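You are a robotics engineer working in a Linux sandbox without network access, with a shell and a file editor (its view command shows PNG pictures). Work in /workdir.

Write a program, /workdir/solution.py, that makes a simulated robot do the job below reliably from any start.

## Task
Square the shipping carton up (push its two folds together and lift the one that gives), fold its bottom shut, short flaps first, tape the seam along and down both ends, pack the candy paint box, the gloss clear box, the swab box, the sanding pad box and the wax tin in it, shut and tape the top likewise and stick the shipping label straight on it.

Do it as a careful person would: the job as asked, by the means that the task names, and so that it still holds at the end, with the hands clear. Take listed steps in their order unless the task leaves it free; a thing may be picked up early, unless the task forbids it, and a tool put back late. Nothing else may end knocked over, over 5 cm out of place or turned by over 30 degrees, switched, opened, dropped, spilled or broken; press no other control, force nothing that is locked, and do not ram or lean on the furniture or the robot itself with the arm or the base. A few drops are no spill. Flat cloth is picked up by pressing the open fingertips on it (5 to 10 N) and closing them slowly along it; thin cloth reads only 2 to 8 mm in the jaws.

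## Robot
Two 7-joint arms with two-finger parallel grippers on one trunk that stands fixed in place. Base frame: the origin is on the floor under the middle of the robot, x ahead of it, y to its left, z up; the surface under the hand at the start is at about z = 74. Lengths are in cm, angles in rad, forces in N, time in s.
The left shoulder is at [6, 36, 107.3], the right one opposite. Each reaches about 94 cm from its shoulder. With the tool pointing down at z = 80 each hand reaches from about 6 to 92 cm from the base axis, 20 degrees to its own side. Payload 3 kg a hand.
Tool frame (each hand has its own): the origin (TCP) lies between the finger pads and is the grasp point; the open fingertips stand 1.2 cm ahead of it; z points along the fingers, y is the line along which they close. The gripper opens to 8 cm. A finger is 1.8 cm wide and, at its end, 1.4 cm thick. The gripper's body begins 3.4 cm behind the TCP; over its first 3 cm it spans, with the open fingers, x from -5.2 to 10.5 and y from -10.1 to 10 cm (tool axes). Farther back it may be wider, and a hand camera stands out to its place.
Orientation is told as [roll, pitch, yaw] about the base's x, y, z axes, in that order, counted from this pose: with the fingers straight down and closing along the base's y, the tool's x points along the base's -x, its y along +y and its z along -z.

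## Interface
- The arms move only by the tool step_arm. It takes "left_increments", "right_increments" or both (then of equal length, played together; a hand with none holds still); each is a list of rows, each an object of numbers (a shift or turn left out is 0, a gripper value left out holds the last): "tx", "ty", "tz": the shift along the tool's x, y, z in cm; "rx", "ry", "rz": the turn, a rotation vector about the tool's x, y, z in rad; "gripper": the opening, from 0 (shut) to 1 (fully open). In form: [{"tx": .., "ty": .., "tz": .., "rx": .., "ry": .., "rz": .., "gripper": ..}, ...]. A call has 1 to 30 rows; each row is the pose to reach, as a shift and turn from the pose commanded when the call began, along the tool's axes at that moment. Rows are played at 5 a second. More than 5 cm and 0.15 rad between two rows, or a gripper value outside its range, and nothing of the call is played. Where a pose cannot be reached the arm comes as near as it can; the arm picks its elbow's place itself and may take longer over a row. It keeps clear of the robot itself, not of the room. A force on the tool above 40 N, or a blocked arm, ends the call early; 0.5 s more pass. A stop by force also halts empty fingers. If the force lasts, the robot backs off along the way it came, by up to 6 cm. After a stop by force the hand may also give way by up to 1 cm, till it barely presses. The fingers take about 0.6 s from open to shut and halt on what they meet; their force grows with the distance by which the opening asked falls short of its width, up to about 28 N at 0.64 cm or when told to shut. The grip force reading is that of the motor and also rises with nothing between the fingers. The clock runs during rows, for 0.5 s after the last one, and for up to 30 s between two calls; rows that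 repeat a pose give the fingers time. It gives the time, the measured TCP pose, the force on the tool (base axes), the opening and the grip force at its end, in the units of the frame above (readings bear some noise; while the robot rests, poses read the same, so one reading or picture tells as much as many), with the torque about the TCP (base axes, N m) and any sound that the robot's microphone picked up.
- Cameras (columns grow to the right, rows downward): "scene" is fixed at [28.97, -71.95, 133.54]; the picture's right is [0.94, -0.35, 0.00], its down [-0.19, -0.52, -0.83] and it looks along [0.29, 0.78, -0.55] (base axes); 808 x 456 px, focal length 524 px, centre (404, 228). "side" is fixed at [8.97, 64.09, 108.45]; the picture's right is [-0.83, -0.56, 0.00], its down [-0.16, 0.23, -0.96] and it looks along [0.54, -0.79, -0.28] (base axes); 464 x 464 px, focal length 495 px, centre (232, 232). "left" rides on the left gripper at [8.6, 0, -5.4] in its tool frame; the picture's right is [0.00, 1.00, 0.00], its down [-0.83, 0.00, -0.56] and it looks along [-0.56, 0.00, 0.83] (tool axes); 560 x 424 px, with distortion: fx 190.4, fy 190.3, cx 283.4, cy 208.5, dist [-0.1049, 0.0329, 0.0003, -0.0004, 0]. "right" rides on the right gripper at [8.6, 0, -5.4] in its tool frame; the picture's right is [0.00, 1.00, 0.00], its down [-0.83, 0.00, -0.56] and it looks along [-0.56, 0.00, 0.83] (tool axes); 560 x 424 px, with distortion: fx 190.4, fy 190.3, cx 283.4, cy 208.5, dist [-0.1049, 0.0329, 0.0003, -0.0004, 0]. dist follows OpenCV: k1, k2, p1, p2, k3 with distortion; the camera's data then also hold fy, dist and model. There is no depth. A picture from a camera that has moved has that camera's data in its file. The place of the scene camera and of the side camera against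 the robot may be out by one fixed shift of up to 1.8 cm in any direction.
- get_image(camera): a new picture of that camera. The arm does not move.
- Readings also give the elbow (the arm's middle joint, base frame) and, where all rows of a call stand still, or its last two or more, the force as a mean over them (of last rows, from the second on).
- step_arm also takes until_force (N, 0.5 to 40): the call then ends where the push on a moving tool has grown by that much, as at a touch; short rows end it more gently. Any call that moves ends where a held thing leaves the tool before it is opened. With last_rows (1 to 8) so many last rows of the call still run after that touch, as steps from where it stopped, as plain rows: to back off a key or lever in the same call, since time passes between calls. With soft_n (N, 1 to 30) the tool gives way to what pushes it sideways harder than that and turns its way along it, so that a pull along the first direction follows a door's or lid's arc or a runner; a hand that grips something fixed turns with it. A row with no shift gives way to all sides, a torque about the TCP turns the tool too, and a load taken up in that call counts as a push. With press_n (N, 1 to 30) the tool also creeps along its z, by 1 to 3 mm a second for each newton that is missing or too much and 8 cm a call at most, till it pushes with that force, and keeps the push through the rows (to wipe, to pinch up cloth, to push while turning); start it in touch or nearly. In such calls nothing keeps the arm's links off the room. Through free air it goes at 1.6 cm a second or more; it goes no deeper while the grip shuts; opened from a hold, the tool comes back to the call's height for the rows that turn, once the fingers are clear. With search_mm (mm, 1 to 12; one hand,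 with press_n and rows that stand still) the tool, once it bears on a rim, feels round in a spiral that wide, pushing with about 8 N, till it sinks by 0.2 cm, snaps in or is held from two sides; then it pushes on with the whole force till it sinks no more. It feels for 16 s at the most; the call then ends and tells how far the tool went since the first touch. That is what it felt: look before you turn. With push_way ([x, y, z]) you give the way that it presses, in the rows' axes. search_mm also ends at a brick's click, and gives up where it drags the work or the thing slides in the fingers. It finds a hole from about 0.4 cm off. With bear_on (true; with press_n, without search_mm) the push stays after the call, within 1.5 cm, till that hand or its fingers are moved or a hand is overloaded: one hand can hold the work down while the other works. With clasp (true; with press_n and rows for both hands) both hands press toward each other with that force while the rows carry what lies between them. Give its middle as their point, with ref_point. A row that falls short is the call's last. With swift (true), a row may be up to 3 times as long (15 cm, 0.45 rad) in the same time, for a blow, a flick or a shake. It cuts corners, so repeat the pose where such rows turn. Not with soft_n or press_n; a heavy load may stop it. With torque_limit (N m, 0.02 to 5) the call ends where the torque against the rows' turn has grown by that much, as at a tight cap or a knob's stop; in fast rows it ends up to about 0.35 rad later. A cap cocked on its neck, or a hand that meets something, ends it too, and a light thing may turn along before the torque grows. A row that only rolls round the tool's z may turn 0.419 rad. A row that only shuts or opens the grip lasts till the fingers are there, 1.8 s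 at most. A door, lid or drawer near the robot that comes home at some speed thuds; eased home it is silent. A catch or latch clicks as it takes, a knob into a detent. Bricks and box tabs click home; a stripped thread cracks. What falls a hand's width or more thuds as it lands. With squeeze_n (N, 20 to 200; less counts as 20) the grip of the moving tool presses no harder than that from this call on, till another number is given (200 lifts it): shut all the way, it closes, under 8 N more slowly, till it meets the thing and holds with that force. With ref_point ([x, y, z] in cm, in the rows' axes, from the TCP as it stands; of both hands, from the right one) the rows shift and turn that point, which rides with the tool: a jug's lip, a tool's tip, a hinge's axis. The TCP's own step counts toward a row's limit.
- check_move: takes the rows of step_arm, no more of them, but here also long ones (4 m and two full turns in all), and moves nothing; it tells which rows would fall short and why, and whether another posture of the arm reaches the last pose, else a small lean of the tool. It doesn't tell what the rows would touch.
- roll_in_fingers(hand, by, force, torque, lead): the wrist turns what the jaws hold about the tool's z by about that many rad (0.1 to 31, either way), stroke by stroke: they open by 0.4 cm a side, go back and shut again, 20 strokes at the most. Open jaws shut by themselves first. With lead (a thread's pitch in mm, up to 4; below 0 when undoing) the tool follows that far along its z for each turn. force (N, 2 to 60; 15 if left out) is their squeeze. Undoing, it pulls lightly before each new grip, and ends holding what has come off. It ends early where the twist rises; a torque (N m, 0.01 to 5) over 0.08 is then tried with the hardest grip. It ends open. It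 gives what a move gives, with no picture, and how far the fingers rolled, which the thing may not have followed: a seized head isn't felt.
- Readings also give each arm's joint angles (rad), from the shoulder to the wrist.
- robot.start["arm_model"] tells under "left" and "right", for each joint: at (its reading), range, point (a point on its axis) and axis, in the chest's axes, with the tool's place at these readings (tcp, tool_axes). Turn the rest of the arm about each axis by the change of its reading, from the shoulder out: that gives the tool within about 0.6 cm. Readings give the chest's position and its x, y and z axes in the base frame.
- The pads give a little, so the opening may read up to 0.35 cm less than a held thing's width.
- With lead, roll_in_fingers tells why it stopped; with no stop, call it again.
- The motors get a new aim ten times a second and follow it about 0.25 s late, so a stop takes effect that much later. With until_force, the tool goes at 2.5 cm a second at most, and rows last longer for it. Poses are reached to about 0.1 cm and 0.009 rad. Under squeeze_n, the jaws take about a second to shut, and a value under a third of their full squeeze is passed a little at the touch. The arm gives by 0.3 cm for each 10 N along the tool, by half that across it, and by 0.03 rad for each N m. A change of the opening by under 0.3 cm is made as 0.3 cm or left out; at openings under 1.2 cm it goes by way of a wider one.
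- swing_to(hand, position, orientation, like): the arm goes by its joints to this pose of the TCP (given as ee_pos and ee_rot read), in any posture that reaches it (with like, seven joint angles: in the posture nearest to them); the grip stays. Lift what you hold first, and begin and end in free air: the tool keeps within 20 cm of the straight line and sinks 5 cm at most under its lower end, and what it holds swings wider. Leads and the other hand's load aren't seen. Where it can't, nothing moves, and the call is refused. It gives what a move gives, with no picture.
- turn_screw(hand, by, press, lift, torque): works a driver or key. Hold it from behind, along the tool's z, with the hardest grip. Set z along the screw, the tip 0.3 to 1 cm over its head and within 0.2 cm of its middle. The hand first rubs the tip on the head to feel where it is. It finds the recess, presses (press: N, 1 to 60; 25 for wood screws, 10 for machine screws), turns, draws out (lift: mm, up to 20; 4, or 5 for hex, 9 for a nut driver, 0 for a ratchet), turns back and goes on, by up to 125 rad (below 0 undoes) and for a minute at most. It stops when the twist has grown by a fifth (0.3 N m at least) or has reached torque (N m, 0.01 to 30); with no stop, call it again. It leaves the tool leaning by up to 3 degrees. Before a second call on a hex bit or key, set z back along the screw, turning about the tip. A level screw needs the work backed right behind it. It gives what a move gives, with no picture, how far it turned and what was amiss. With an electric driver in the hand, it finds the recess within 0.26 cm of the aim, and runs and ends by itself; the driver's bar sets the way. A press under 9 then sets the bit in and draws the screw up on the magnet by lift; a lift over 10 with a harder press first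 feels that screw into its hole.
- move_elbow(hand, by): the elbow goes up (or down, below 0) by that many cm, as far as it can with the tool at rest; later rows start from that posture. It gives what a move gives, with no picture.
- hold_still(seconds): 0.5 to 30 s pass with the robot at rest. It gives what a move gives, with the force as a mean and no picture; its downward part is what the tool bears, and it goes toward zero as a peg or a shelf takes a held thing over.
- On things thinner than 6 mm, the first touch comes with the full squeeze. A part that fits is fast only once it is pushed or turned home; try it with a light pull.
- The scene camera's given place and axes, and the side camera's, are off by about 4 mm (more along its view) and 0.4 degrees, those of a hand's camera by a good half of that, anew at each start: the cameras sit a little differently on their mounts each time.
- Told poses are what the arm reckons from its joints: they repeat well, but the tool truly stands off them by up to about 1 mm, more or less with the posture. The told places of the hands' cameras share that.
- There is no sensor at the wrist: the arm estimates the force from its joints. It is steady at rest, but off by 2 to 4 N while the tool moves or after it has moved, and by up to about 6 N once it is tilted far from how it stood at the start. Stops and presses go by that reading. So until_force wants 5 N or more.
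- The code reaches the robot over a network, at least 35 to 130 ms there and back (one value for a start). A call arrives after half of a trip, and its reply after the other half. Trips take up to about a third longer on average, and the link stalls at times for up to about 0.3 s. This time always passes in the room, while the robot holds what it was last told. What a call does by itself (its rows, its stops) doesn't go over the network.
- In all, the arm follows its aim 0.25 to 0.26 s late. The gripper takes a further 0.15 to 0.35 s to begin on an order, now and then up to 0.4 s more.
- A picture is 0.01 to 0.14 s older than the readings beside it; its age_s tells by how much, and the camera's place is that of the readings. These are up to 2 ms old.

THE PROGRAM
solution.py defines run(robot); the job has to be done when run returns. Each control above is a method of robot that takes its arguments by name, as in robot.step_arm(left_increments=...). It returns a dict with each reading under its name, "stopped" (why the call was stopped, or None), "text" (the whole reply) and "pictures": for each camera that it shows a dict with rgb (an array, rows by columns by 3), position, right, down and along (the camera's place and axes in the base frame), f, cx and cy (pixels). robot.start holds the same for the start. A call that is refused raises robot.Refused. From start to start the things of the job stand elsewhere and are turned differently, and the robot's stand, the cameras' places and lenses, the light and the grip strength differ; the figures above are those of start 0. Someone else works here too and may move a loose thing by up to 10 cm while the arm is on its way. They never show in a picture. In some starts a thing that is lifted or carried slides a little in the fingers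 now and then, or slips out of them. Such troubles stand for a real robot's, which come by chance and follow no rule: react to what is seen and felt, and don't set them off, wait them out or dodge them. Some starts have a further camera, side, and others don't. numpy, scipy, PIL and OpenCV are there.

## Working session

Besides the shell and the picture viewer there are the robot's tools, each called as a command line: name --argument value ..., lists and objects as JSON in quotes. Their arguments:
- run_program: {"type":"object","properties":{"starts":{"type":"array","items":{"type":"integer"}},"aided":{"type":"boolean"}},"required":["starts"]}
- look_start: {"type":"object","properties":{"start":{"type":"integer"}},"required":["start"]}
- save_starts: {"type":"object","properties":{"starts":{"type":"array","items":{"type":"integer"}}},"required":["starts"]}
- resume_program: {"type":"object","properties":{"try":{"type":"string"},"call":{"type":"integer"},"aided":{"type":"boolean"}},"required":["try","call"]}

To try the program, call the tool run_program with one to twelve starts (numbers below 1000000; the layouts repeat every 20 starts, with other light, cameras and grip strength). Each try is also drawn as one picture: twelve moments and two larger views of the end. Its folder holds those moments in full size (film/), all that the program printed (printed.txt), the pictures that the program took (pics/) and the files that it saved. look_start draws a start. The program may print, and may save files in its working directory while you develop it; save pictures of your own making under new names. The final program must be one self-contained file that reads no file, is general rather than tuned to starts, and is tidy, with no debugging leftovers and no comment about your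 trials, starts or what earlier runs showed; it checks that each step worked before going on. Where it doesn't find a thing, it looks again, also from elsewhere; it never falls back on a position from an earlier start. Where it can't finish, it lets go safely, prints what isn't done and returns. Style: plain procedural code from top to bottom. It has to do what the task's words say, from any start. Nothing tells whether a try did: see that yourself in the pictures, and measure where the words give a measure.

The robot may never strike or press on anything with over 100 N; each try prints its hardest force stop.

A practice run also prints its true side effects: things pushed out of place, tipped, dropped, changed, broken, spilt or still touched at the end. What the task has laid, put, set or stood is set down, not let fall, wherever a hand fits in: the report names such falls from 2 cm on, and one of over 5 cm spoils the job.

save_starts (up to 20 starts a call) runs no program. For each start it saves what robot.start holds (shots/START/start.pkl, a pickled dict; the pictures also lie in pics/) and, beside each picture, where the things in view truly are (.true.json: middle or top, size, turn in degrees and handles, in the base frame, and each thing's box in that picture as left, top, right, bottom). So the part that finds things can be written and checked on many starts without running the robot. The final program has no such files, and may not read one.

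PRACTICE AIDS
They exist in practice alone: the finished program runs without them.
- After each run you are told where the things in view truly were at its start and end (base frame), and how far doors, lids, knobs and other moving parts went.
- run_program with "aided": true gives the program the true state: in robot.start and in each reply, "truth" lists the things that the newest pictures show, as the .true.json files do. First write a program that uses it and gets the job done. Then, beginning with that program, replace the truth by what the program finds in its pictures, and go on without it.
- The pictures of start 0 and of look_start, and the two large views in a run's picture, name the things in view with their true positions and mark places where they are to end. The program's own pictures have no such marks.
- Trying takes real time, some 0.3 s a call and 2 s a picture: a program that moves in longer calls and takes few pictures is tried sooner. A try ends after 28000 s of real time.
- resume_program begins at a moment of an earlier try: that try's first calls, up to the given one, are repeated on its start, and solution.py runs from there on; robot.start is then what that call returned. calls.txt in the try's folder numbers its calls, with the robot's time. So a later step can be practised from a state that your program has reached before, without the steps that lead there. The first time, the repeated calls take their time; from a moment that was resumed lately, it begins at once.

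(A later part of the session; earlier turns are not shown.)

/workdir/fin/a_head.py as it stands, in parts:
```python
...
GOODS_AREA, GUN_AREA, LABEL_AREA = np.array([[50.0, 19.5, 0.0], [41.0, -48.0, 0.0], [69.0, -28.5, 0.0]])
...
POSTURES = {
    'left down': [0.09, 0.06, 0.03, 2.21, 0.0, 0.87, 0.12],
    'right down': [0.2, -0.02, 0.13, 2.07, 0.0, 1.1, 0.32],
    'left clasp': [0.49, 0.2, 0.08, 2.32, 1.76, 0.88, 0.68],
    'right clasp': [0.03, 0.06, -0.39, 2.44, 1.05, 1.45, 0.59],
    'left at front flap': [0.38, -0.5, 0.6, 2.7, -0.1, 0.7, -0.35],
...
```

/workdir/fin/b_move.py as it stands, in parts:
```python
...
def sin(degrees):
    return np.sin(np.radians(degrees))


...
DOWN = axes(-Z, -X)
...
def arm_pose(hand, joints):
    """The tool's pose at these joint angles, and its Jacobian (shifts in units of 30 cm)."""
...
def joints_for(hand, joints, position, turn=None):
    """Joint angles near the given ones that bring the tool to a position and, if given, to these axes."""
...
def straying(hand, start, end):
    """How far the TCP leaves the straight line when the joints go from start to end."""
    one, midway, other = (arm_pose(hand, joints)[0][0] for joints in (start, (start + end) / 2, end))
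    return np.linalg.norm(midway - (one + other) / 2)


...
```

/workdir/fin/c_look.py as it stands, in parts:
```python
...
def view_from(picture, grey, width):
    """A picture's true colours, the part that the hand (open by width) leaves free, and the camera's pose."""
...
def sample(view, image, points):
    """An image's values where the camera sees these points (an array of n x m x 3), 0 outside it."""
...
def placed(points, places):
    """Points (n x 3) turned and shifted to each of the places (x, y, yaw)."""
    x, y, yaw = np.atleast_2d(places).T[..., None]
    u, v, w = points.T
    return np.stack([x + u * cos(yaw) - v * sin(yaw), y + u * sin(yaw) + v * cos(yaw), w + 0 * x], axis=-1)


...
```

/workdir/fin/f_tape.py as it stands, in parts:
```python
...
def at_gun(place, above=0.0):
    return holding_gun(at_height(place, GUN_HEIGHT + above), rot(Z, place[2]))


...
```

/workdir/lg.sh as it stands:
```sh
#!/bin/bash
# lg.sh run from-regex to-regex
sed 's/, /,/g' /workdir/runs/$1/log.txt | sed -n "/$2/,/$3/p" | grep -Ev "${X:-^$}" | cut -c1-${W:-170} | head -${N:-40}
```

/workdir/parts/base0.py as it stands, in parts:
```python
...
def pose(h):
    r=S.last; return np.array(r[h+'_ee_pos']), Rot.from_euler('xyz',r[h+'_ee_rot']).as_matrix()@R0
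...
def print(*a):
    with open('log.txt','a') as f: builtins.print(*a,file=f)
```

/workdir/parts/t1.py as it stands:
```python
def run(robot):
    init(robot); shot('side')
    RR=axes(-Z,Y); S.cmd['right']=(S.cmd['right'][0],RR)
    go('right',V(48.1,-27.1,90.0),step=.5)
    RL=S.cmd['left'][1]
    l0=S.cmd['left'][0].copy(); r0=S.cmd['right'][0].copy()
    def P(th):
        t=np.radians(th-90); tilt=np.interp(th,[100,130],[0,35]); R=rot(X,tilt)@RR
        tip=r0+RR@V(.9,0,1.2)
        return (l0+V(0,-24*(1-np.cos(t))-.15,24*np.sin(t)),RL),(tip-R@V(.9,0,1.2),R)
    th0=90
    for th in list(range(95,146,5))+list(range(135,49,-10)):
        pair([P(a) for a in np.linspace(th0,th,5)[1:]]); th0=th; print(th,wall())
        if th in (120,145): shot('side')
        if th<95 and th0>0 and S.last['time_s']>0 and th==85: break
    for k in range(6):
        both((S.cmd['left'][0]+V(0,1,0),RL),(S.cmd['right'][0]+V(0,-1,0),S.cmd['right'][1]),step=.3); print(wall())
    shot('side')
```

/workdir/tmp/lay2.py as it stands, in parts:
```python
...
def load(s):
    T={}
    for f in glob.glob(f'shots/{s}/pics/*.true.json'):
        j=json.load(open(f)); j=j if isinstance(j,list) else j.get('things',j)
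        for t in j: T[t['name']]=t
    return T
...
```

```bash
cd /workdir && N=40 W=200 ./lg.sh 063_start0 '## tape the bottom' '## turn'; cat tmp/k17.py | head -70; ls runs/063_start1 | head -20; ls runs/063_start1/film
```

```text
## tape the bottom 281.4 call  
 v22 the carton all [51.4,-9.8,9.6] q .30 .32 .42 err [0.2,0.1,0.2] [89.5] bB=48 fB=49 lB=88 rB=90 rT=-0
 v23 the tape gun gun [40.6,-47.8,4.6] q .74 err [0.3,0.1,0.6]
 v24 the tape gun near [40.6,-47.9,4.7] q .89 err [0.3,-0.0,0.7]
hub [0.0,-0.06] 0.99 2.18 [-0.3,-0.0,-0.0]
hub [-0.03,-0.16] 1.0 2.18 [-0.4,-0.0,0.0]
 hover [0.41,-0.41,0.24] 0.65
hub [-0.09,0.28] 0.82 2.18 [-0.3,0.0,-0.1]
 roll [-0.0,-13.2,-0.8] 6.6 [-2.0,-6.0,-5.0]  [-0.3,0.0,-0.1] q2:0.34
 roll [-0.1,-2.6,1.0] 5.8 [-1.0,-2.0,7.0]  [-0.3,0.0,-0.1] q4:0.37
 roll [-0.0,0.8,0.9] 5.8 [-1.0,-1.0,8.0]  [-0.3,0.0,-0.0] q4:0.46
 roll [-0.1,4.1,0.9] 5.8 [-2.0,-1.0,4.0]  [-0.3,0.1,-0.0] q7:0.55
 roll [-0.1,7.8,0.9] 5.8 [-2.0,-0.0,0.0]  [-0.3,-0.0,-0.0] q7:0.66
 roll [-0.1,11.2,0.9] 5.8 [-2.0,-1.0,0.0]  [-0.3,0.1,-0.1] q3:0.80
 roll [-0.0,13.2,-4.6] 7.3 [-1.0,7.0,-1.0]  [-0.3,0.0,-0.1] q3:0.59
 roll [-0.0,13.7,-4.7] 5.8 [-1.0,5.0,-2.0] snap [-0.3,0.0,-0.0] q7:0.69
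 v29 the tape gun gun [40.7,-47.7,4.8] q .74 err [0.2,0.1,-0.2]
 v30 the tape gun near [40.7,-47.8,4.8] q .89 err [0.2,0.0,-0.2]
 v32 the carton all [51.4,-9.9,10.1] q .32 .37 .44 err [0.2,-0.0,0.4] [89.5] bB=90 fB=90 lB=90 rB=90 rT=-0
tape shows [0.15,0.18,0.2,0.21,0.22,0.22,0.22,0.46,0.13] [0.26,0.28,0.34,0.44,0.53,0.61,0.68,0.65,0.62]
## turn the carton over 460.4 call  
__name__='x'
exec(open('/workdir/tmp/k9.py').read())
import time
def plan(tag,hand,start,pose,seed,rise,show=False,lam=1.0,it=25):
    origin=arm_pose(hand,start)[0][0]; low,high=np.transpose(state.arms[hand]['range'])
    end=joints_for(hand,seed,*pose); t=time.time()
    hops=1+int(np.abs(end-start).max()/.6)
    stops=np.linspace(start,end,hops+1)
    line=[origin+(pose[0]-origin)*k/hops+Z*rise*sin(180*k/hops) for k in range(hops+1)]
    for _ in range(it):
        for k in range(1,hops):
            mid=(stops[k-1]+stops[k+1])/2
            (tcp,_),J=arm_pose(hand,mid); J=J[:3]
            stops[k]=np.clip(mid+J.T@np.linalg.solve(J@J.T+lam*np.eye(3),(line[k]-tcp)/30),low+.25,high-.25)
    st=max(straying(hand,*p) for p in zip(stops,stops[1:]))
    P=np.array([arm_pose(hand,q)[0][0] for q in stops])
    print(f'{tag:14s}',hops,'stray %.1f'%st,'step %.2f'%np.abs(np.diff(stops,axis=0)).max(),'off %.1f'%np.linalg.norm(P-line,axis=1).max(),'sink %.1f'%(np.array(line)-P)[:,2].max(),'t %.2f'%(time.time()-t))
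    if show:
      for q in stops:
        p,R=arm_pose(hand,q)[0]; print('  ',q,p.round(0),'z',R[:,2].round(1))
    return end
park=np.array([-0.04,-0.35,-0.14,2.47,-0.06,1.02,-0.14]); view=np.array([0.22,-0.42,0.09,2.35,0.04,1.21,-0.91])
PK=(np.array([48.,-44,106]),DOWN); VW=arm_pose('right',view)[0]
POSTURES['right at gun']=[-2.2,0.75,1.55,2.72,-1.6,0.3,-2.5]
place=np.array([51,-10,10.]); middle,(across,along,_)=at_height(place,92.9),rot(Z,10).T
gun=lambda way,height,lean: rolling(middle + along * way + Z * height, along, lean)
end=at_height(place, TOP_UPRIGHT) + along * 3.3 - across * 4.3
for lam in (1,.3):
  k=dict(lam=lam)
  g=plan('view>gun','right',view,at_gun(GUN_AREA,16),POSTURES['right at gun'],8,True,**k)
  plan('gun>park','right',g,PK,POSTURES['right down'],8,**k)
  g=joints_for('right',g,*at_gun(GUN_AREA,12))
  t=plan('gun>tape','right',g,gun(-18,-3,42),POSTURES['right taping high'],7,lam==.3,**k)
  plan('tape>gun','right',joints_for('right',[-1.91,1.3,1.85,2.62,-1.9,.65,1.05],*gun(-19,6,0)),at_gun(GUN_AREA,14),POSTURES['right at gun'],8,**k)
  l=plan('label','right',park,at_label(LABEL_AREA,-8,10),POSTURES['right at label'],5,**k)
  l=plan('labelling','right',l,(end + (LABEL - 1) * (Z * sin(50) - along * cos(50)) + Z * 5, pinching(along, 40)),POSTURES['right labelling'],0,**k)
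  plan('lab>view','right',l,VW,view,3,**k)
calls.txt
film
film.png
log.txt
pics
printed.txt
solution.py
v001_squarecar_left.pkl
v002_squarecar_right.pkl
v003_squarecar_left.pkl
v004_squarecar_right.pkl
v005_squarecar_left.pkl
v006_squarecar_right.pkl
v007_standiton_left.pkl
v008_standiton_right.pkl
v009_standiton_left.pkl
v010_standiton_right.pkl
v011_standiton_left.pkl
v012_standiton_right.pkl
v013_foldbotto_left.pkl
00_0s.png
01_38s.png
02_76s.png
03_119s.png
04_158s.png
05_199s.png
06_249s.png
07_313s.png
08_386s.png
09_533s.png
10_660s.png
11_781s.png
```

```bash
cd /workdir && cat tmp/k9.py | head -30; cat fin/t1.py fin/tc.py; grep -n "" runs/063_start4/calls.txt | sed -n '112,124p'; cat pk.py | head -30
```

```text
exec(open('/workdir/tmp/ld.py').read()); exec(open('/workdir/parts/am.py').read())
state.arms=ARM0; state.last={'chest position':np.array([0,0,107.31])}
lo,hi=np.transpose(ARM0['right']['range'])
def path(mid,l0=17):
    return [(-19,3,45),(-15,-3.6,45),(-13.2,-3.6,45),(-13.2,-.4,45),(-14.6,0,45),(-13.4,1.8,30),(-11.4,1.6,l0),(-11.4,1,l0),(-3,.5,mid),(11.3,1,-45),(11.5,2.6,-45),(14,1.6,-60),(14,-.5,-72),(13.5,-4.8,-72),(14,-4.8,-36),(16,8,-40)]
def sim(place,top,beta,P,seed,verbose=False):
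    G=axes([sin(beta),0,-cos(beta)],X); state.gun=-G.T@GUN_GRIP,G.T
    middle,(across,along,_)=at_height(place,top),rot(Z,place[2]).T
    gun=lambda w,h,l: rolling(middle+along*w+Z*h,along,l)
    q=joints_for('right',np.array(seed),*gun(*P[0])); worst=(9,0,0)
    for k,(a,b) in enumerate(zip(P,P[1:])):
        for s in np.linspace(0,1,7)[1:]:
            q,e=dls('right',*gun(*(np.array(a)+(np.array(b)-a)*s)),q)
            m=np.minimum(q-lo,hi-q); mm=m.min()-10*e*(e>1e-3)
            if mm<worst[0]: worst=(round(mm,2),m.argmin()+1,k+1)
        if verbose: print(b,q)
    return worst
if __name__=='__main__':
  H,L=POSTURES['right taping high'],POSTURES['right taping low']
  sim((50.5,-10.6,9),92.9,35,path(12),H,True)
  for top,seed,mid in ((92.9,H,12),(84.5,L,0)):
    for beta in (30,35,40):
        print(top,beta,[sim(p,top,beta,path(mid),seed) for p in ((51,-10,10),(51,-12.5,10),(51,-7.5,10),(48.5,-10,10),(53.5,-10,10),(51,-10,5),(51,-10,15))])
def main(robot):
    INIT(robot)
    follow([{'right': view_pose(FLAT_SPOT, -X, 9, 108), 'left': (np.array([52., 30, 105]), DOWN)}])
    middle, yaw = find_flat(); LOG('flat', middle, yaw)
    slide_flat(middle, yaw)
    follow([{'right': view_pose(FLAT_SPOT, -X, 9, 108), 'left': (np.array([48., 22, 105]), axes(-Z, Y))}])
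    middle, yaw = find_flat(); LOG('flat', middle, yaw)
    corner = prise_open(middle)
    overfold(corner, 50, 4.5)
    middle, yaw = find_carton(corner + Y * 12, 0, 112, 'lying', True)
    stand_up(middle, yaw)
    middle, yaw = close(TOP_INVERTED, 149)
    turn_over(middle, yaw)
    middle, yaw = find_carton(STATION, 10, 108, 'upright', True)
    move('right', (np.array([48., -45, 105]), DOWN))
    for good in GOODS:
        travel('left', view_pose(np.array([49., 19.5, 74]), -X, 10, 100), 'down')
        pack(good, at_height(middle, FLOOR), yaw)
    middle, yaw = close(TOP_UPRIGHT, 125)
    move('right', view_pose(np.array([69., -28, 74]), -X, 8, 98))
    take_label()
    stick_label(at_height(middle, TOP_UPRIGHT), yaw)
    find_carton(STATION, 10, 108, 'done', True)
def close(top, far):
    tag = 'B' if top > 90 else 'T'
    middle, yaw = find_carton(STATION, 10, top + 23, tag + 'open', True)
    fold_short_flaps(at_height(middle, top), yaw, far)
    middle, yaw = find_carton(STATION, 10, top + 23, tag + 'short')
    fold_long_flaps(at_height(middle, top), yaw)
    middle, yaw = find_carton(STATION, 10, top + 23, tag + 'long', True)
    rest = take_gun()
    tape_seam(at_height(middle, top), yaw)
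    put_gun_back(rest)
    return find_carton(STATION, 10, top + 23, tag + 'taped', True)

112:112 273.7 s step_arm
113:113 275.5 s swing_to
114:114 275.6 s get_image
115:115 277.3 s swing_to
116:116 278.8 s swing_to
117:117 278.9 s get_image
118:118 283.9 s get_image
119:119 284.0 s get_image
120:120 290.6 s swing_to
121:121 291.8 s swing_to
122:122 293.1 s swing_to
123:123 294.2 s swing_to
124:124 295.4 s swing_to
#!/usr/bin/env python3
# pk.py x0 y0 x1 y1 zoom run:n ...
import pickle,glob,cv2,sys,numpy as np
x0,y0,x1,y1=map(int,sys.argv[1:5]); z=float(sys.argv[5]); ims=[]
for a in sys.argv[6:]:
    r,n=a.split(':'); f=glob.glob(f'/workdir/runs/{r}*/v{int(n):03d}_*.pkl')[0]
    i=cv2.resize(pickle.load(open(f,'rb'))['pic']['rgb'][y0:y1,x0:x1],None,fx=z,fy=z,interpolation=cv2.INTER_CUBIC).copy()
    cv2.putText(i,a,(4,14),0,.5,(255,255,0),1); ims.append(i)
per=max(1,1400//ims[0].shape[1])
while len(ims)%per and len(ims)>per: ims.append(0*ims[0])
cv2.imwrite('/workdir/tmp/o.png',np.vstack([np.hstack(ims[k:k+per]) for k in range(0,len(ims),per)])[:,:,::-1])
```

View /workdir/start0/pics/000_scene.png

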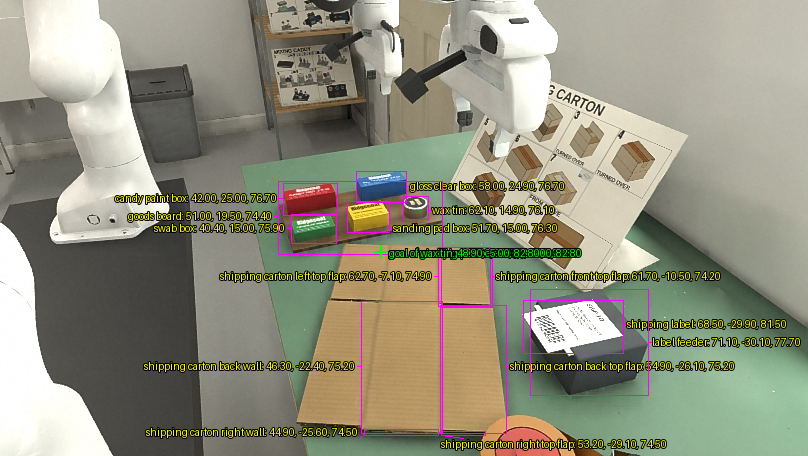

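```bash
cd /workdir && cat tmp/ld.py; cat > tmp/k18.py <<'E'
__name__='x'
exec(open('/workdir/tmp/k9.py').read())
def plan(tag,hand,start,pose,seed,rise,show=False):
    origin=arm_pose(hand,start)[0][0]
    end=joints_for(hand,seed,*pose)
    for hops in range(1 + int(np.abs(end - start).max() / 0.8), 12):
        stops = [joints_for(hand, start + (end - start) * share, origin + (pose[0] - origin) * share + Z * rise * sin(180 * share)) for share in np.arange(1, hops) / hops]
        st=max(straying(hand, *pair) for pair in zip([start] + stops, stops + [end]))
        if st < 3: break
    Q=np.array([start]+stops+[end])
    print(f'{tag:14s}',hops,'stray %.1f'%st,'step %.2f'%np.abs(np.diff(Q,axis=0)).max(),end.round(2))
    if show:
      for q in Q:
        p,R=arm_pose(hand,q)[0]; print('  ',q.round(2),p.round(0),'z',R[:,2].round(1))
    return end
park=np.array([-0.04,-0.35,-0.14,2.47,-0.06,1.02,-0.14]); view=np.array([0.22,-0.42,0.09,2.35,0.04,1.21,-0.91])
PK=(np.array([48.,-44,106]),DOWN); VW=arm_pose('right',view)[0]
POSTURES['right at gun']=[-2.2,0.75,1.55,2.72,-1.6,0.3,-2.5]
for W in ([-2.03,-0.14,1.86,2.5,0.15,-0.21,-1.15],[-1.9,0.1,1.7,2.45,-0.2,0.3,-1.4]):
  W=np.array(W); WP=arm_pose('right',W)[0]; print(WP[0].round(1),WP[1].round(2).T)
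  for tag,a,b in (('view>W',view,W),('park>W',park,W)):
    print(tag,[arm_pose('right',a+(b-a)*s)[0][0].round(0).tolist() for s in np.linspace(0,1,5)])
  g=joints_for('right',POSTURES['right at gun'],*at_gun(GUN_AREA,16))
  print('W>gun',[arm_pose('right',W+(g-W)*s)[0][0].round(0).tolist() for s in np.linspace(0,1,5)])
  plan('view>W','right',view,WP,W,0); plan('park>W','right',park,WP,W,0)
  plan('W>gun','right',W,at_gun(GUN_AREA,16),POSTURES['right at gun'],0,True)
E
python3 tmp/k18.py
```

```text
# load fin parts as a module for offline use
import glob,sys,types,pickle,numpy as np
sys.path.insert(0,'/workdir'); sys.path.insert(0,'/workdir/tmp')
src=''.join(open(f).read() for f in sorted(glob.glob('/workdir/fin/[a-y]_*.py')))
exec(compile(src,'fin','exec'))
import kin
np.set_printoptions(precision=2,suppress=True,linewidth=200)
def dls(h,p,R,q,it=8):
    m=kin.M[h]; lo,hi=m['rng'].T; q=np.array(q,float)
    for k in range(it):
        a,B,P,A=kin.fk(h,q); e=np.r_[(p-a)/100,Rotation.from_matrix(R@B.T).as_rotvec()]
        if k and np.linalg.norm(e)<1e-4: break
        J=np.vstack([np.cross(A,a-P).T/100,A.T]); d=J.T@np.linalg.inv(J@J.T+1e-6*np.eye(6))@e
        q=np.clip(q+d*min(1,.3/np.abs(d).max()),lo,hi)
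    return q,np.linalg.norm(e)
def LOG(*a): print(*a)
[ 63.8 -48.2 103.9] [[-0.53 -0.81 -0.25]
 [-0.49  0.54 -0.69]
 [ 0.69 -0.24 -0.68]]
view>W [[46.0, -23.0, 113.0], [54.0, -27.0, 110.0], [60.0, -33.0, 106.0], [63.0, -41.0, 103.0], [64.0, -48.0, 104.0]]
park>W [[48.0, -44.0, 106.0], [54.0, -45.0, 106.0], [58.0, -47.0, 104.0], [61.0, -47.0, 103.0], [64.0, -48.0, 104.0]]
W>gun [[64.0, -48.0, 104.0], [60.0, -49.0, 101.0], [55.0, -48.0, 98.0], [50.0, -48.0, 96.0], [46.0, -48.0, 94.0]]
view>W         5 stray 2.1 step 0.71 [-2.03 -0.14  1.86  2.5   0.15 -0.21 -1.15]
park>W         3 stray 2.3 step 0.72 [-2.03 -0.14  1.86  2.5   0.15 -0.21 -1.15]
W>gun          3 stray 0.5 step 0.59 [-2.31  0.71  1.66  2.77 -1.61  0.34 -2.39]
   [-2.03 -0.14  1.86  2.5   0.15 -0.21 -1.15] [ 64. -48. 104.] z [ 0.7 -0.2 -0.7]
   [-2.15  0.22  1.8   2.62 -0.44 -0.05 -1.56] [ 58. -48. 100.] z [ 0.6 -0.  -0.8]
   [-2.23  0.45  1.74  2.68 -1.02  0.15 -1.98] [ 52. -48.  97.] z [ 0.5  0.  -0.9]
   [-2.31  0.71  1.66  2.77 -1.61  0.34 -2.39] [ 46. -48.  94.] z [ 0.5 -0.  -0.9]
[ 60.4 -45.7  99.6] [[-0.2  -0.98 -0.04]
 [-0.9   0.2  -0.4 ]
 [ 0.4  -0.05 -0.92]]
view>W [[46.0, -23.0, 113.0], [52.0, -29.0, 107.0], [56.0, -35.0, 100.0], [58.0, -40.0, 97.0], [60.0, -46.0, 100.0]]
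park>W [[48.0, -44.0, 106.0], [51.0, -46.0, 103.0], [54.0, -47.0, 98.0], [57.0, -46.0, 96.0], [60.0, -46.0, 100.0]]
W>gun [[60.0, -46.0, 100.0], [56.0, -48.0, 97.0], [53.0, -49.0, 95.0], [49.0, -49.0, 94.0], [46.0, -48.0, 94.0]]
view>W         5 stray 2.7 step 0.51 [-1.9   0.1   1.7   2.45 -0.2   0.3  -1.4 ]
park>W         4 stray 2.6 step 0.50 [-1.9   0.1   1.7   2.45 -0.2   0.3  -1.4 ]
W>gun          2 stray 0.9 step 0.71 [-2.31  0.71  1.66  2.77 -1.61  0.34 -2.39]
   [-1.9   0.1   1.7   2.45 -0.2   0.3  -1.4 ] [ 60. -46. 100.] z [ 0.4 -0.  -0.9]
   [-2.13  0.45  1.74  2.62 -0.91  0.31 -1.9 ] [ 53. -47.  97.] z [ 0.4  0.  -0.9]
   [-2.31  0.71  1.66  2.77 -1.61  0.34 -2.39] [ 46. -48.  94.] z [ 0.5 -0.  -0.9]
```

```bash
cd /workdir && W=260 N=200 ./lg.sh 063_start1 '## tape the bottom 466' '## end' | tail -n +17 | head -30; echo; W=260 N=200 ./lg.sh 063_start2 '## tape the' '## end' | grep -n -i -E "hub|exc|!!|##" | head -30
```

```text
 roll [-0.1,11.1,0.8] 5.3 [2.0,-5.0,-0.0]  [-0.4,0.0,-0.1] q3:0.78
 roll [-0.0,13.0,-4.8] 4.3 [2.0,3.0,-5.0]  [-0.4,0.1,-0.1] q3:0.58
 roll [-0.1,13.5,-4.8] 2.5 [1.0,2.0,-4.0] snap [-0.4,0.0,-0.1] q7:0.66
!! stopped in row 18 (right hand): the force on the tool changed by as much as was asked; the commanded pose now lies on the row's line,as far along as the tool got []
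 v41 the tape gun gun [41.7,-45.9,-0.2] q .74 err [0.5,-0.0,0.8]
 v42 the tape gun near [41.7,-46.0,0.0] q .89 err [0.5,-0.1,1.0]
 v44 the carton all [51.3,-10.2,10.2] q .34 .38 .48 err [-0.2,-0.1,-0.4] [89.4] bB=90 fB=90 lB=90 lT=0 rB=90
tape shows [0.08,0.14,0.17,0.18,0.19,0.19,0.21,0.46,0.12] [0.25,0.24,0.3,0.41,0.48,0.57,0.65,0.67,0.0]
EXC tape_seam:raise Trouble('the tape does not cover the seam an < attempt:step(*arguments) Trouble('the tape does not cover the seam and both ends')
    638.8 left [42.21,0.12,113.0] [0.41,-0.16,0.35,2.09,0.06,1.21,-0.12] w6.05 right [46.2,-22.49,113.03] [0.22,-0.42,0.09,2.35,0.04,1.21,-0.92] w4.4 L[0.6,-1.5,-0.1] R[2.5,-1.2,-2.5] 
## tape the bottom 647.8 call  
 v46 the carton all [51.3,-10.2,10.2] q .34 .38 .48 err [-0.2,-0.1,-0.4] [89.4] bB=90 fB=90 lB=90 lT=0 rB=90
 v47 the tape gun gun [41.7,-45.9,-0.1] q .74 err [0.5,-0.0,0.9]
 v48 the tape gun near [41.7,-45.9,0.0] q .89 err [0.5,-0.0,1.0]
hub [-0.03,-0.03] 1.0 2.18 [-0.5,-0.0,0.0]
hub [-0.06,0.0] 0.98 2.18 [-0.5,0.1,0.1]
 hover [-0.12,-0.12,-0.59] 0.53
hub [-1.19,-4.94] 0.17 2.38 [10.5,4.3,1.1]
EXC swing:raise Trouble('a swing ended early: ' + state.last < travel:swing(hand,arm_pose(hand,joints)[0],joints) < put_gun_back:travel('right',at_gun(rest,14),'at gun',rise=8 < tape_seam:put_gun_back(rest) Trouble('a swing ended early: stopped (right hand): t
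    710.8 left [48.0,35.98,106.0] [0.02,-0.37,-0.02,2.5,-0.01,1.02,0.0] w6.05 right [52.44,-44.1,111.41] [-2.23,0.67,1.7,2.5,-1.9,-0.34,0.09] w0.0 L[-1.6,-0.3,1.0] R[0.8,-2.6,-0.9] 
## tape the bottom 714.3 call  
 v54 the carton all [51.3,-10.2,10.4] q .33 .38 .49 err [-0.2,-0.1,-0.3] [89.4] bB=90 fB=90 lB=90 lT=0 rB=90
 v55 the tape gun gun [53.9,-53.3,-54.4] q .17 err [-9.7,12.1,-25.4]
 v56 the tape gun gun [54.0,-53.3,-55.1] q .15 err [-9.6,12.1,-26.1]
 v57 the tape gun gun [53.4,-53.3,-52.5] q .14 err [-10.2,12.1,-23.5]
 v58 the tape gun gun [54.1,-53.1,-56.9] q .15 err [-9.5,12.3,-27.9]
EXC find:raise Trouble(name + ' was not found') < find_gun:place = find('the tape gun',lambda target,higher < take_gun:rest = place = find_gun() < tape_seam:rest = take_gun() Trouble('the tape gun was not found')
    775.3 left [48.06,35.92,105.99] [0.01,-0.37,-0.01,2.49,-0.01,1.02,0.0] w6.05 right [46.05,-54.99,98.68] [-2.33,-0.08,1.55,2.39,-2.18,-0.54,-1.55] w6.05 L[-0.3,0.3,-1.1] R[1.9,-2.4,0.0] 
## end 780.6

1:## tape the bottom 271.8 call  
5:hub [-0.56,0.34] 0.97 2.19 [-0.4,0.1,0.0]
6:hub [-0.59,0.31] 0.98 2.19 [-0.4,0.1,0.1]
8:hub [-0.81,0.53] 0.71 2.19 [-0.4,-0.0,-0.0]
21:## turn the carton over 449.9 call  
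32:## pack the candy paint box 516.1 call  
42:## pack the gloss clear box 562.8 call  
50:!! stopped in row 11 (left hand): the arm was blocked (forearm on something outside); the commanded pose is now the measured one []
53:## pack the swab box 611.6 call  
61:!! stopped in row 9 (left hand): the force on the tool changed by as much as was asked; the commanded pose now lies on the row's line,as far along as the tool got []
64:## pack the sanding pad box 652.1 call  
74:## pack the wax tin 698.2 call  
84:## fold the top shut 738.8 call  
91:## tape the top 811.8 call  
95:hub [-0.56,0.34] 0.96 2.19 [-0.3,0.1,0.0]
96:hub [-0.56,0.34] 0.99 2.19 [-0.3,0.1,0.1]
98:EXC swing:raise Trouble('a swing ended early: ' + state.last < travel:swing(hand,pose,end) < put_gun_back:travel('right',at_gun(rest,14),'at gun',rise=8 < tape_seam:put_gun_back(rest) Trouble('a swing ended early: stopped (right hand): the held thing left the 
100:## tape the top 886.2 call  thud
101:!! refused right 1 [-0.51,-0.88,1.02,2.74,-0.91,0.9,-0.81]
102:!! refused right 0.9 [-0.52,-0.88,1.03,2.74,-0.92,0.9,-0.8]
103:!! refused right 1 [-0.38,-0.73,0.84,2.62,-0.66,1.01,-0.84]
104:!! refused right 0.9 [-0.39,-0.74,0.86,2.63,-0.69,1.0,-0.83]
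105:!! refused right 0.8 [-0.41,-0.76,0.88,2.64,-0.71,0.99,-0.83]
106:!! refused right 0.65 [-0.43,-0.78,0.91,2.66,-0.75,0.98,-0.82]
107:!! refused right 0.5 [-0.45,-0.8,0.93,2.68,-0.8,0.96,-0.82]
108:!! refused right 0.3 [-0.48,-0.83,0.97,2.71,-0.85,0.94,-0.81]
109:!! None ['right hand out of reach,approached as far as the arm can: row 1 (row 1: the arm would meet the other arm; short by 0.7 cm and 0.14 rad)']
110:EXC follow:raise Trouble('a move ended early: ' + (stop or 'o < move:return follow([{hand: pose}],**options) < swing:move(hand,pose) < travel:swing(hand,arm_pose(hand,joints)[0],joints) Trouble('a move ended early: out of reach')
112:## tape the top 911.3 call  
113:!! refused left 1 [0.38,-0.16,0.38,2.09,0.06,1.21,-0.13]
```

```bash
cd /workdir && python3 - <<'E'
import glob,pickle,json
for s in (0,3):
    t=json.load(open(glob.glob(f'shots/{s}/pics/*right.true.json')[0]))
    for x in (t if isinstance(t,list) else t.get('things',t)):
        if not 'carton' in x['name']: print({k:v for k,v in x.items() if k not in('box',)})
    print()
E
./pk.py 0 0 560 424 1.2 063_start1:23 063_start1:55
```

```text
{'name': 'candy paint box', 'centre': [42.0, 25.0, 76.7], 'size': [10.4, 4.0, 3.8], 'yaw': 0.0, 'tilt': 0, 'foot_top_z': [74.8, 78.6]}
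{'name': 'gloss clear box', 'centre': [58.0, 24.9, 76.7], 'size': [10.4, 4.0, 3.8], 'yaw': 0.0, 'tilt': 0, 'foot_top_z': [74.8, 78.6]}
{'name': 'swab box', 'centre': [40.4, 15.0, 75.9], 'size': [8.0, 4.5, 2.2], 'yaw': 0.0, 'tilt': 0, 'foot_top_z': [74.8, 77.0]}
{'name': 'sanding pad box', 'centre': [51.7, 15.0, 76.3], 'size': [7.4, 5.2, 3.0], 'yaw': 0.0, 'tilt': 0, 'foot_top_z': [74.8, 77.8]}
{'name': 'wax tin', 'centre': [62.1, 14.9, 76.1], 'size': [5.2, 5.2, 2.6], 'yaw': -90.0, 'tilt': 0, 'foot_top_z': [74.8, 77.4]}
{'name': 'shipping label', 'centre': [68.5, -29.9, 81.5], 'size': [7.6, 11.4, 0.0], 'yaw': -95.0, 'tilt': 0, 'foot_top_z': [81.4, 81.6]}
{'name': 'goods board', 'centre': [51.0, 19.5, 74.4], 'size': [18.0, 31.0, 0.8], 'yaw': -90.0, 'tilt': 0, 'foot_top_z': [74.0, 74.8]}
{'name': 'label feeder', 'centre': [71.1, -30.1, 77.7], 'size': [12.0, 11.8, 7.5], 'yaw': -95.0, 'tilt': 0, 'foot_top_z': [74.0, 81.5]}

{'name': 'candy paint box', 'centre': [38.7, 23.3, 76.7], 'size': [10.4, 4.0, 3.8], 'yaw': 7.0, 'tilt': 0, 'foot_top_z': [74.8, 78.6]}
{'name': 'gloss clear box', 'centre': [54.6, 25.3, 76.7], 'size': [10.4, 4.0, 3.8], 'yaw': 7.0, 'tilt': 0, 'foot_top_z': [74.8, 78.6]}
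{'name': 'swab box', 'centre': [38.5, 13.2, 75.9], 'size': [8.0, 4.5, 2.2], 'yaw': 7.0, 'tilt': 0, 'foot_top_z': [74.8, 77.0]}
{'name': 'sanding pad box', 'centre': [49.7, 14.6, 76.3], 'size': [7.4, 5.2, 3.0], 'yaw': 7.0, 'tilt': 0, 'foot_top_z': [74.8, 77.8]}
{'name': 'wax tin', 'centre': [60.0, 15.9, 76.1], 'size': [5.2, 5.2, 2.6], 'yaw': -83.0, 'tilt': 0, 'foot_top_z': [74.8, 77.4]}
{'name': 'shipping label', 'centre': [67.9, -29.1, 81.5], 'size': [7.6, 11.4, 0.0], 'yaw': -97.0, 'tilt': 0, 'foot_top_z': [81.4, 81.6]}
{'name': 'goods board', 'centre': [48.3, 19.0, 74.4], 'size': [18.0, 31.0, 0.8], 'yaw': -83.0, 'tilt': 0, 'foot_top_z': [74.0, 74.8]}
```

View /workdir/tmp/o.png

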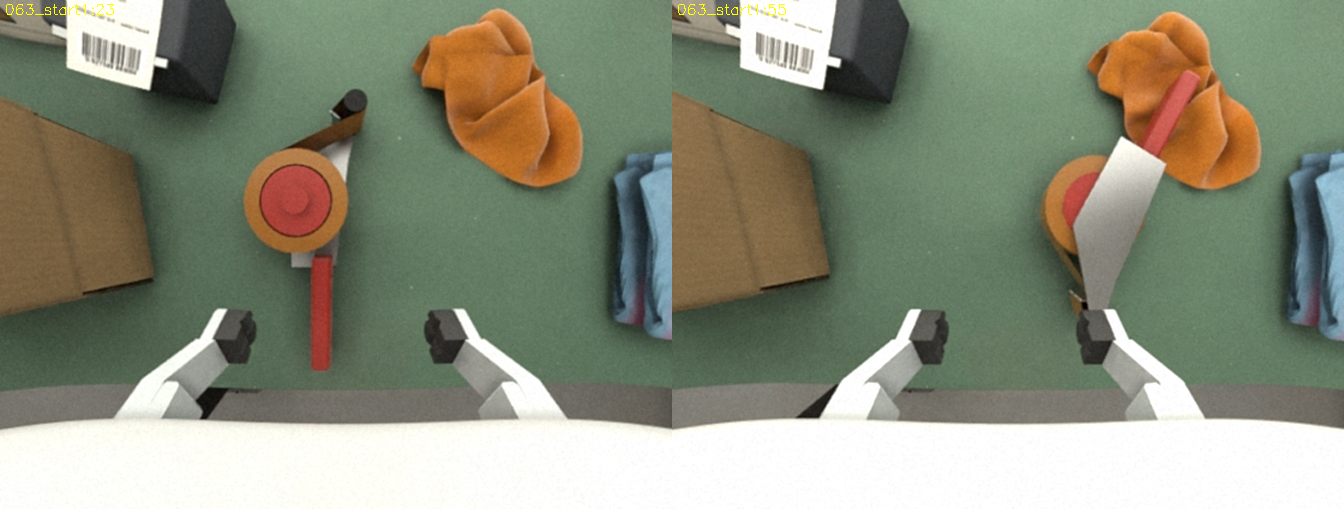

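```bash
cd /workdir && ls runs/063_start2/*.pkl | tail -4; ls runs/063_start2/film; cat runs/063_start2/printed.txt | tail; python3 - <<'E'
import pickle,glob,cv2,numpy as np
for r in ('063_start1','063_start2'):
    for f in sorted(glob.glob(f'runs/{r}/v*.pkl'))[-1:]:
        d=pickle.load(open(f,'rb')); print(f,[t for t in d['truth'] if 'gun' in t['name']])
d=pickle.load(open(glob.glob('runs/063_start1/v023*')[0],'rb')); print([t for t in d['truth'] if 'carton' not in t['name']])
ims=[cv2.imread(f) for f in sorted(glob.glob('runs/063_start2/film/*'))[-1:]+sorted(glob.glob('runs/063_start1/film/*'))[-1:]]
print([i.shape for i in ims]); cv2.imwrite('tmp/o.png',np.hstack(ims))
E
```

```text
runs/063_start2/v081_tapetop_right.pkl
runs/063_start2/v082_tapetop_right.pkl
runs/063_start2/v083_tapetop_left.pkl
runs/063_start2/v084_tapetop_left.pkl
00_0s.png
01_37s.png
02_89s.png
03_118s.png
04_175s.png
05_220s.png
06_308s.png
07_380s.png
08_529s.png
09_655s.png
10_854s.png
11_921s.png
Trouble while trying to tape the top: a swing ended early: stopped (right hand): the held thing left the tool; the commanded pose is now the measured one
Trouble while trying to tape the top: a move ended early: out of reach
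Trouble while trying to tape the top: a move ended early: out of reach
Trouble while trying to tape the top: a move ended early: out of reach
Not done: tape the top; stick the label on.
runs/063_start1/v058_tapebotto_right.pkl [{'name': 'red tape gun', 'centre': [56.3, -59.4, 76.9], 'size': [30.7, 12.5, 5.8], 'yaw': 151.0, 'tilt': 180, 'foot_top_z': [74.0, 79.8], 'handles': [[63.6, -65.4, 76.9]]}]
runs/063_start2/v084_tapetop_left.pkl [{'name': 'red tape gun', 'centre': [46.3, -32.8, 76.9], 'size': [30.7, 12.5, 5.8], 'yaw': 9.0, 'tilt': 0, 'foot_top_z': [74.0, 79.8], 'handles': [[37.3, -35.9, 76.9]]}]
[{'name': 'candy paint box', 'centre': [42.9, 25.0, 76.7], 'size': [10.4, 4.0, 3.8], 'yaw': -1.0, 'tilt': 0, 'foot_top_z': [74.8, 78.6]}, {'name': 'gloss clear box', 'centre': [58.9, 24.6, 76.7], 'size': [10.4, 4.0, 3.8], 'yaw': -1.0, 'tilt': 0, 'foot_top_z': [74.8, 78.6]}, {'name': 'swab box', 'centre': [41.1, 15.0, 75.9], 'size': [8.0, 4.5, 2.2], 'yaw': -1.0, 'tilt': 0, 'foot_top_z': [74.8, 77.0]}, {'name': 'sanding pad box', 'centre': [52.4, 14.7, 76.3], 'size': [7.4, 5.2, 3.0], 'yaw': -1.0, 'tilt': 0, 'foot_top_z': [74.8, 77.8]}, {'name': 'wax tin', 'centre': [62.8, 14.5, 76.1], 'size': [5.2, 5.2, 2.6], 'yaw': -91.0, 'tilt': 0, 'foot_top_z': [74.8, 77.4]}, {'name': 'shipping label', 'centre': [71.4, -27.0, 81.5], 'size': [7.6, 11.4, 0.0], 'yaw': -104.0, 'tilt': 0, 'foot_top_z': [81.4, 81.6]}, {'name': 'red tape gun', 'centre': [50.5, -44.4, 76.9], 'size': [30.7, 12.5, 5.8], 'yaw': -1.0, 'tilt': 0, 'foot_top_z': [74.0, 79.8], 'handles': [[41.1, -45.9, 76.9]]}, {'name': 'polishing cloth', 'centre': [68.8, -67.4, 75.7], 'corners': [[57.0, -73.6, 74.8], [61.4, -80.6, 74.1], [76.2, -69.2, 74.1], [72.0, -57.3, 74.1]], 'top_z': 78.9, 'own_corners': [[69.6, -68.3, 74.1], [74.1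, -58.9, 74.1], [71.4, -60.2, 77.4], [61.4, -80.6, 74.1]], 'lies_open': 0.26}, {'name': 'goods board', 'centre': [51.7, 19.2, 74.4], 'size': [18.0, 31.0, 0.8], 'yaw': -91.0, 'tilt': 0, 'foot_top_z': [74.0, 74.8]}, {'name': 'label feeder', 'centre': [74.0, -27.7, 77.7], 'size': [12.0, 11.8, 7.5], 'yaw': -104.0, 'tilt': 0, 'foot_top_z': [74.0, 81.5]}]
[(400, 640, 3), (400, 640, 3)]
```

View /workdir/tmp/o.png

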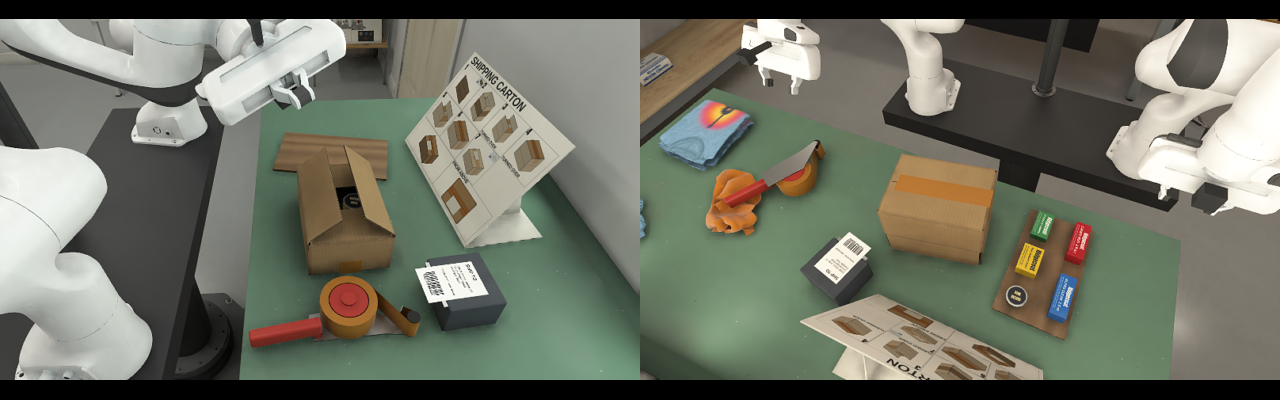

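```bash
cd /workdir && cat > tmp/k19.py <<'E'
exec(open('/workdir/tmp/ld.py').read())
out=[]
for n,place,z in ((23,(41.1,-45.9,-1),79.3),(55,(63.6,-65.4,151),79.6),(58,(63.6,-65.4,151),79.6),(56,(63.6,-65.4,151),78.4)):
    d=pickle.load(open(glob.glob(f'runs/063_start1/v{n:03d}*')[0],'rb')); v=view_from(d['pic'],d['grey'],d['width'])
    u,w=np.meshgrid(np.arange(-10,28,.06),np.arange(10,-10,-.06))
    P=placed(np.c_[u.ravel(),w.ravel(),np.full(u.size,z)],place)[0].reshape(*u.shape,3)
    im=sample(v,d['pic']['rgb'],P).copy()
    for x in range(-10,28,2):
        for y in range(-10,11,2): cv2.circle(im,(int((x+10)/.06),int((10-y)/.06)),3 if x%10==0 and y==0 else 1,(0,0,255),-1)
    out.append(im)
cv2.imwrite('tmp/o.png',np.vstack([np.hstack(out[:2]),np.hstack(out[2:])])[:,:,::-1])
E
python3 tmp/k19.py
```

```text
(no output)
```

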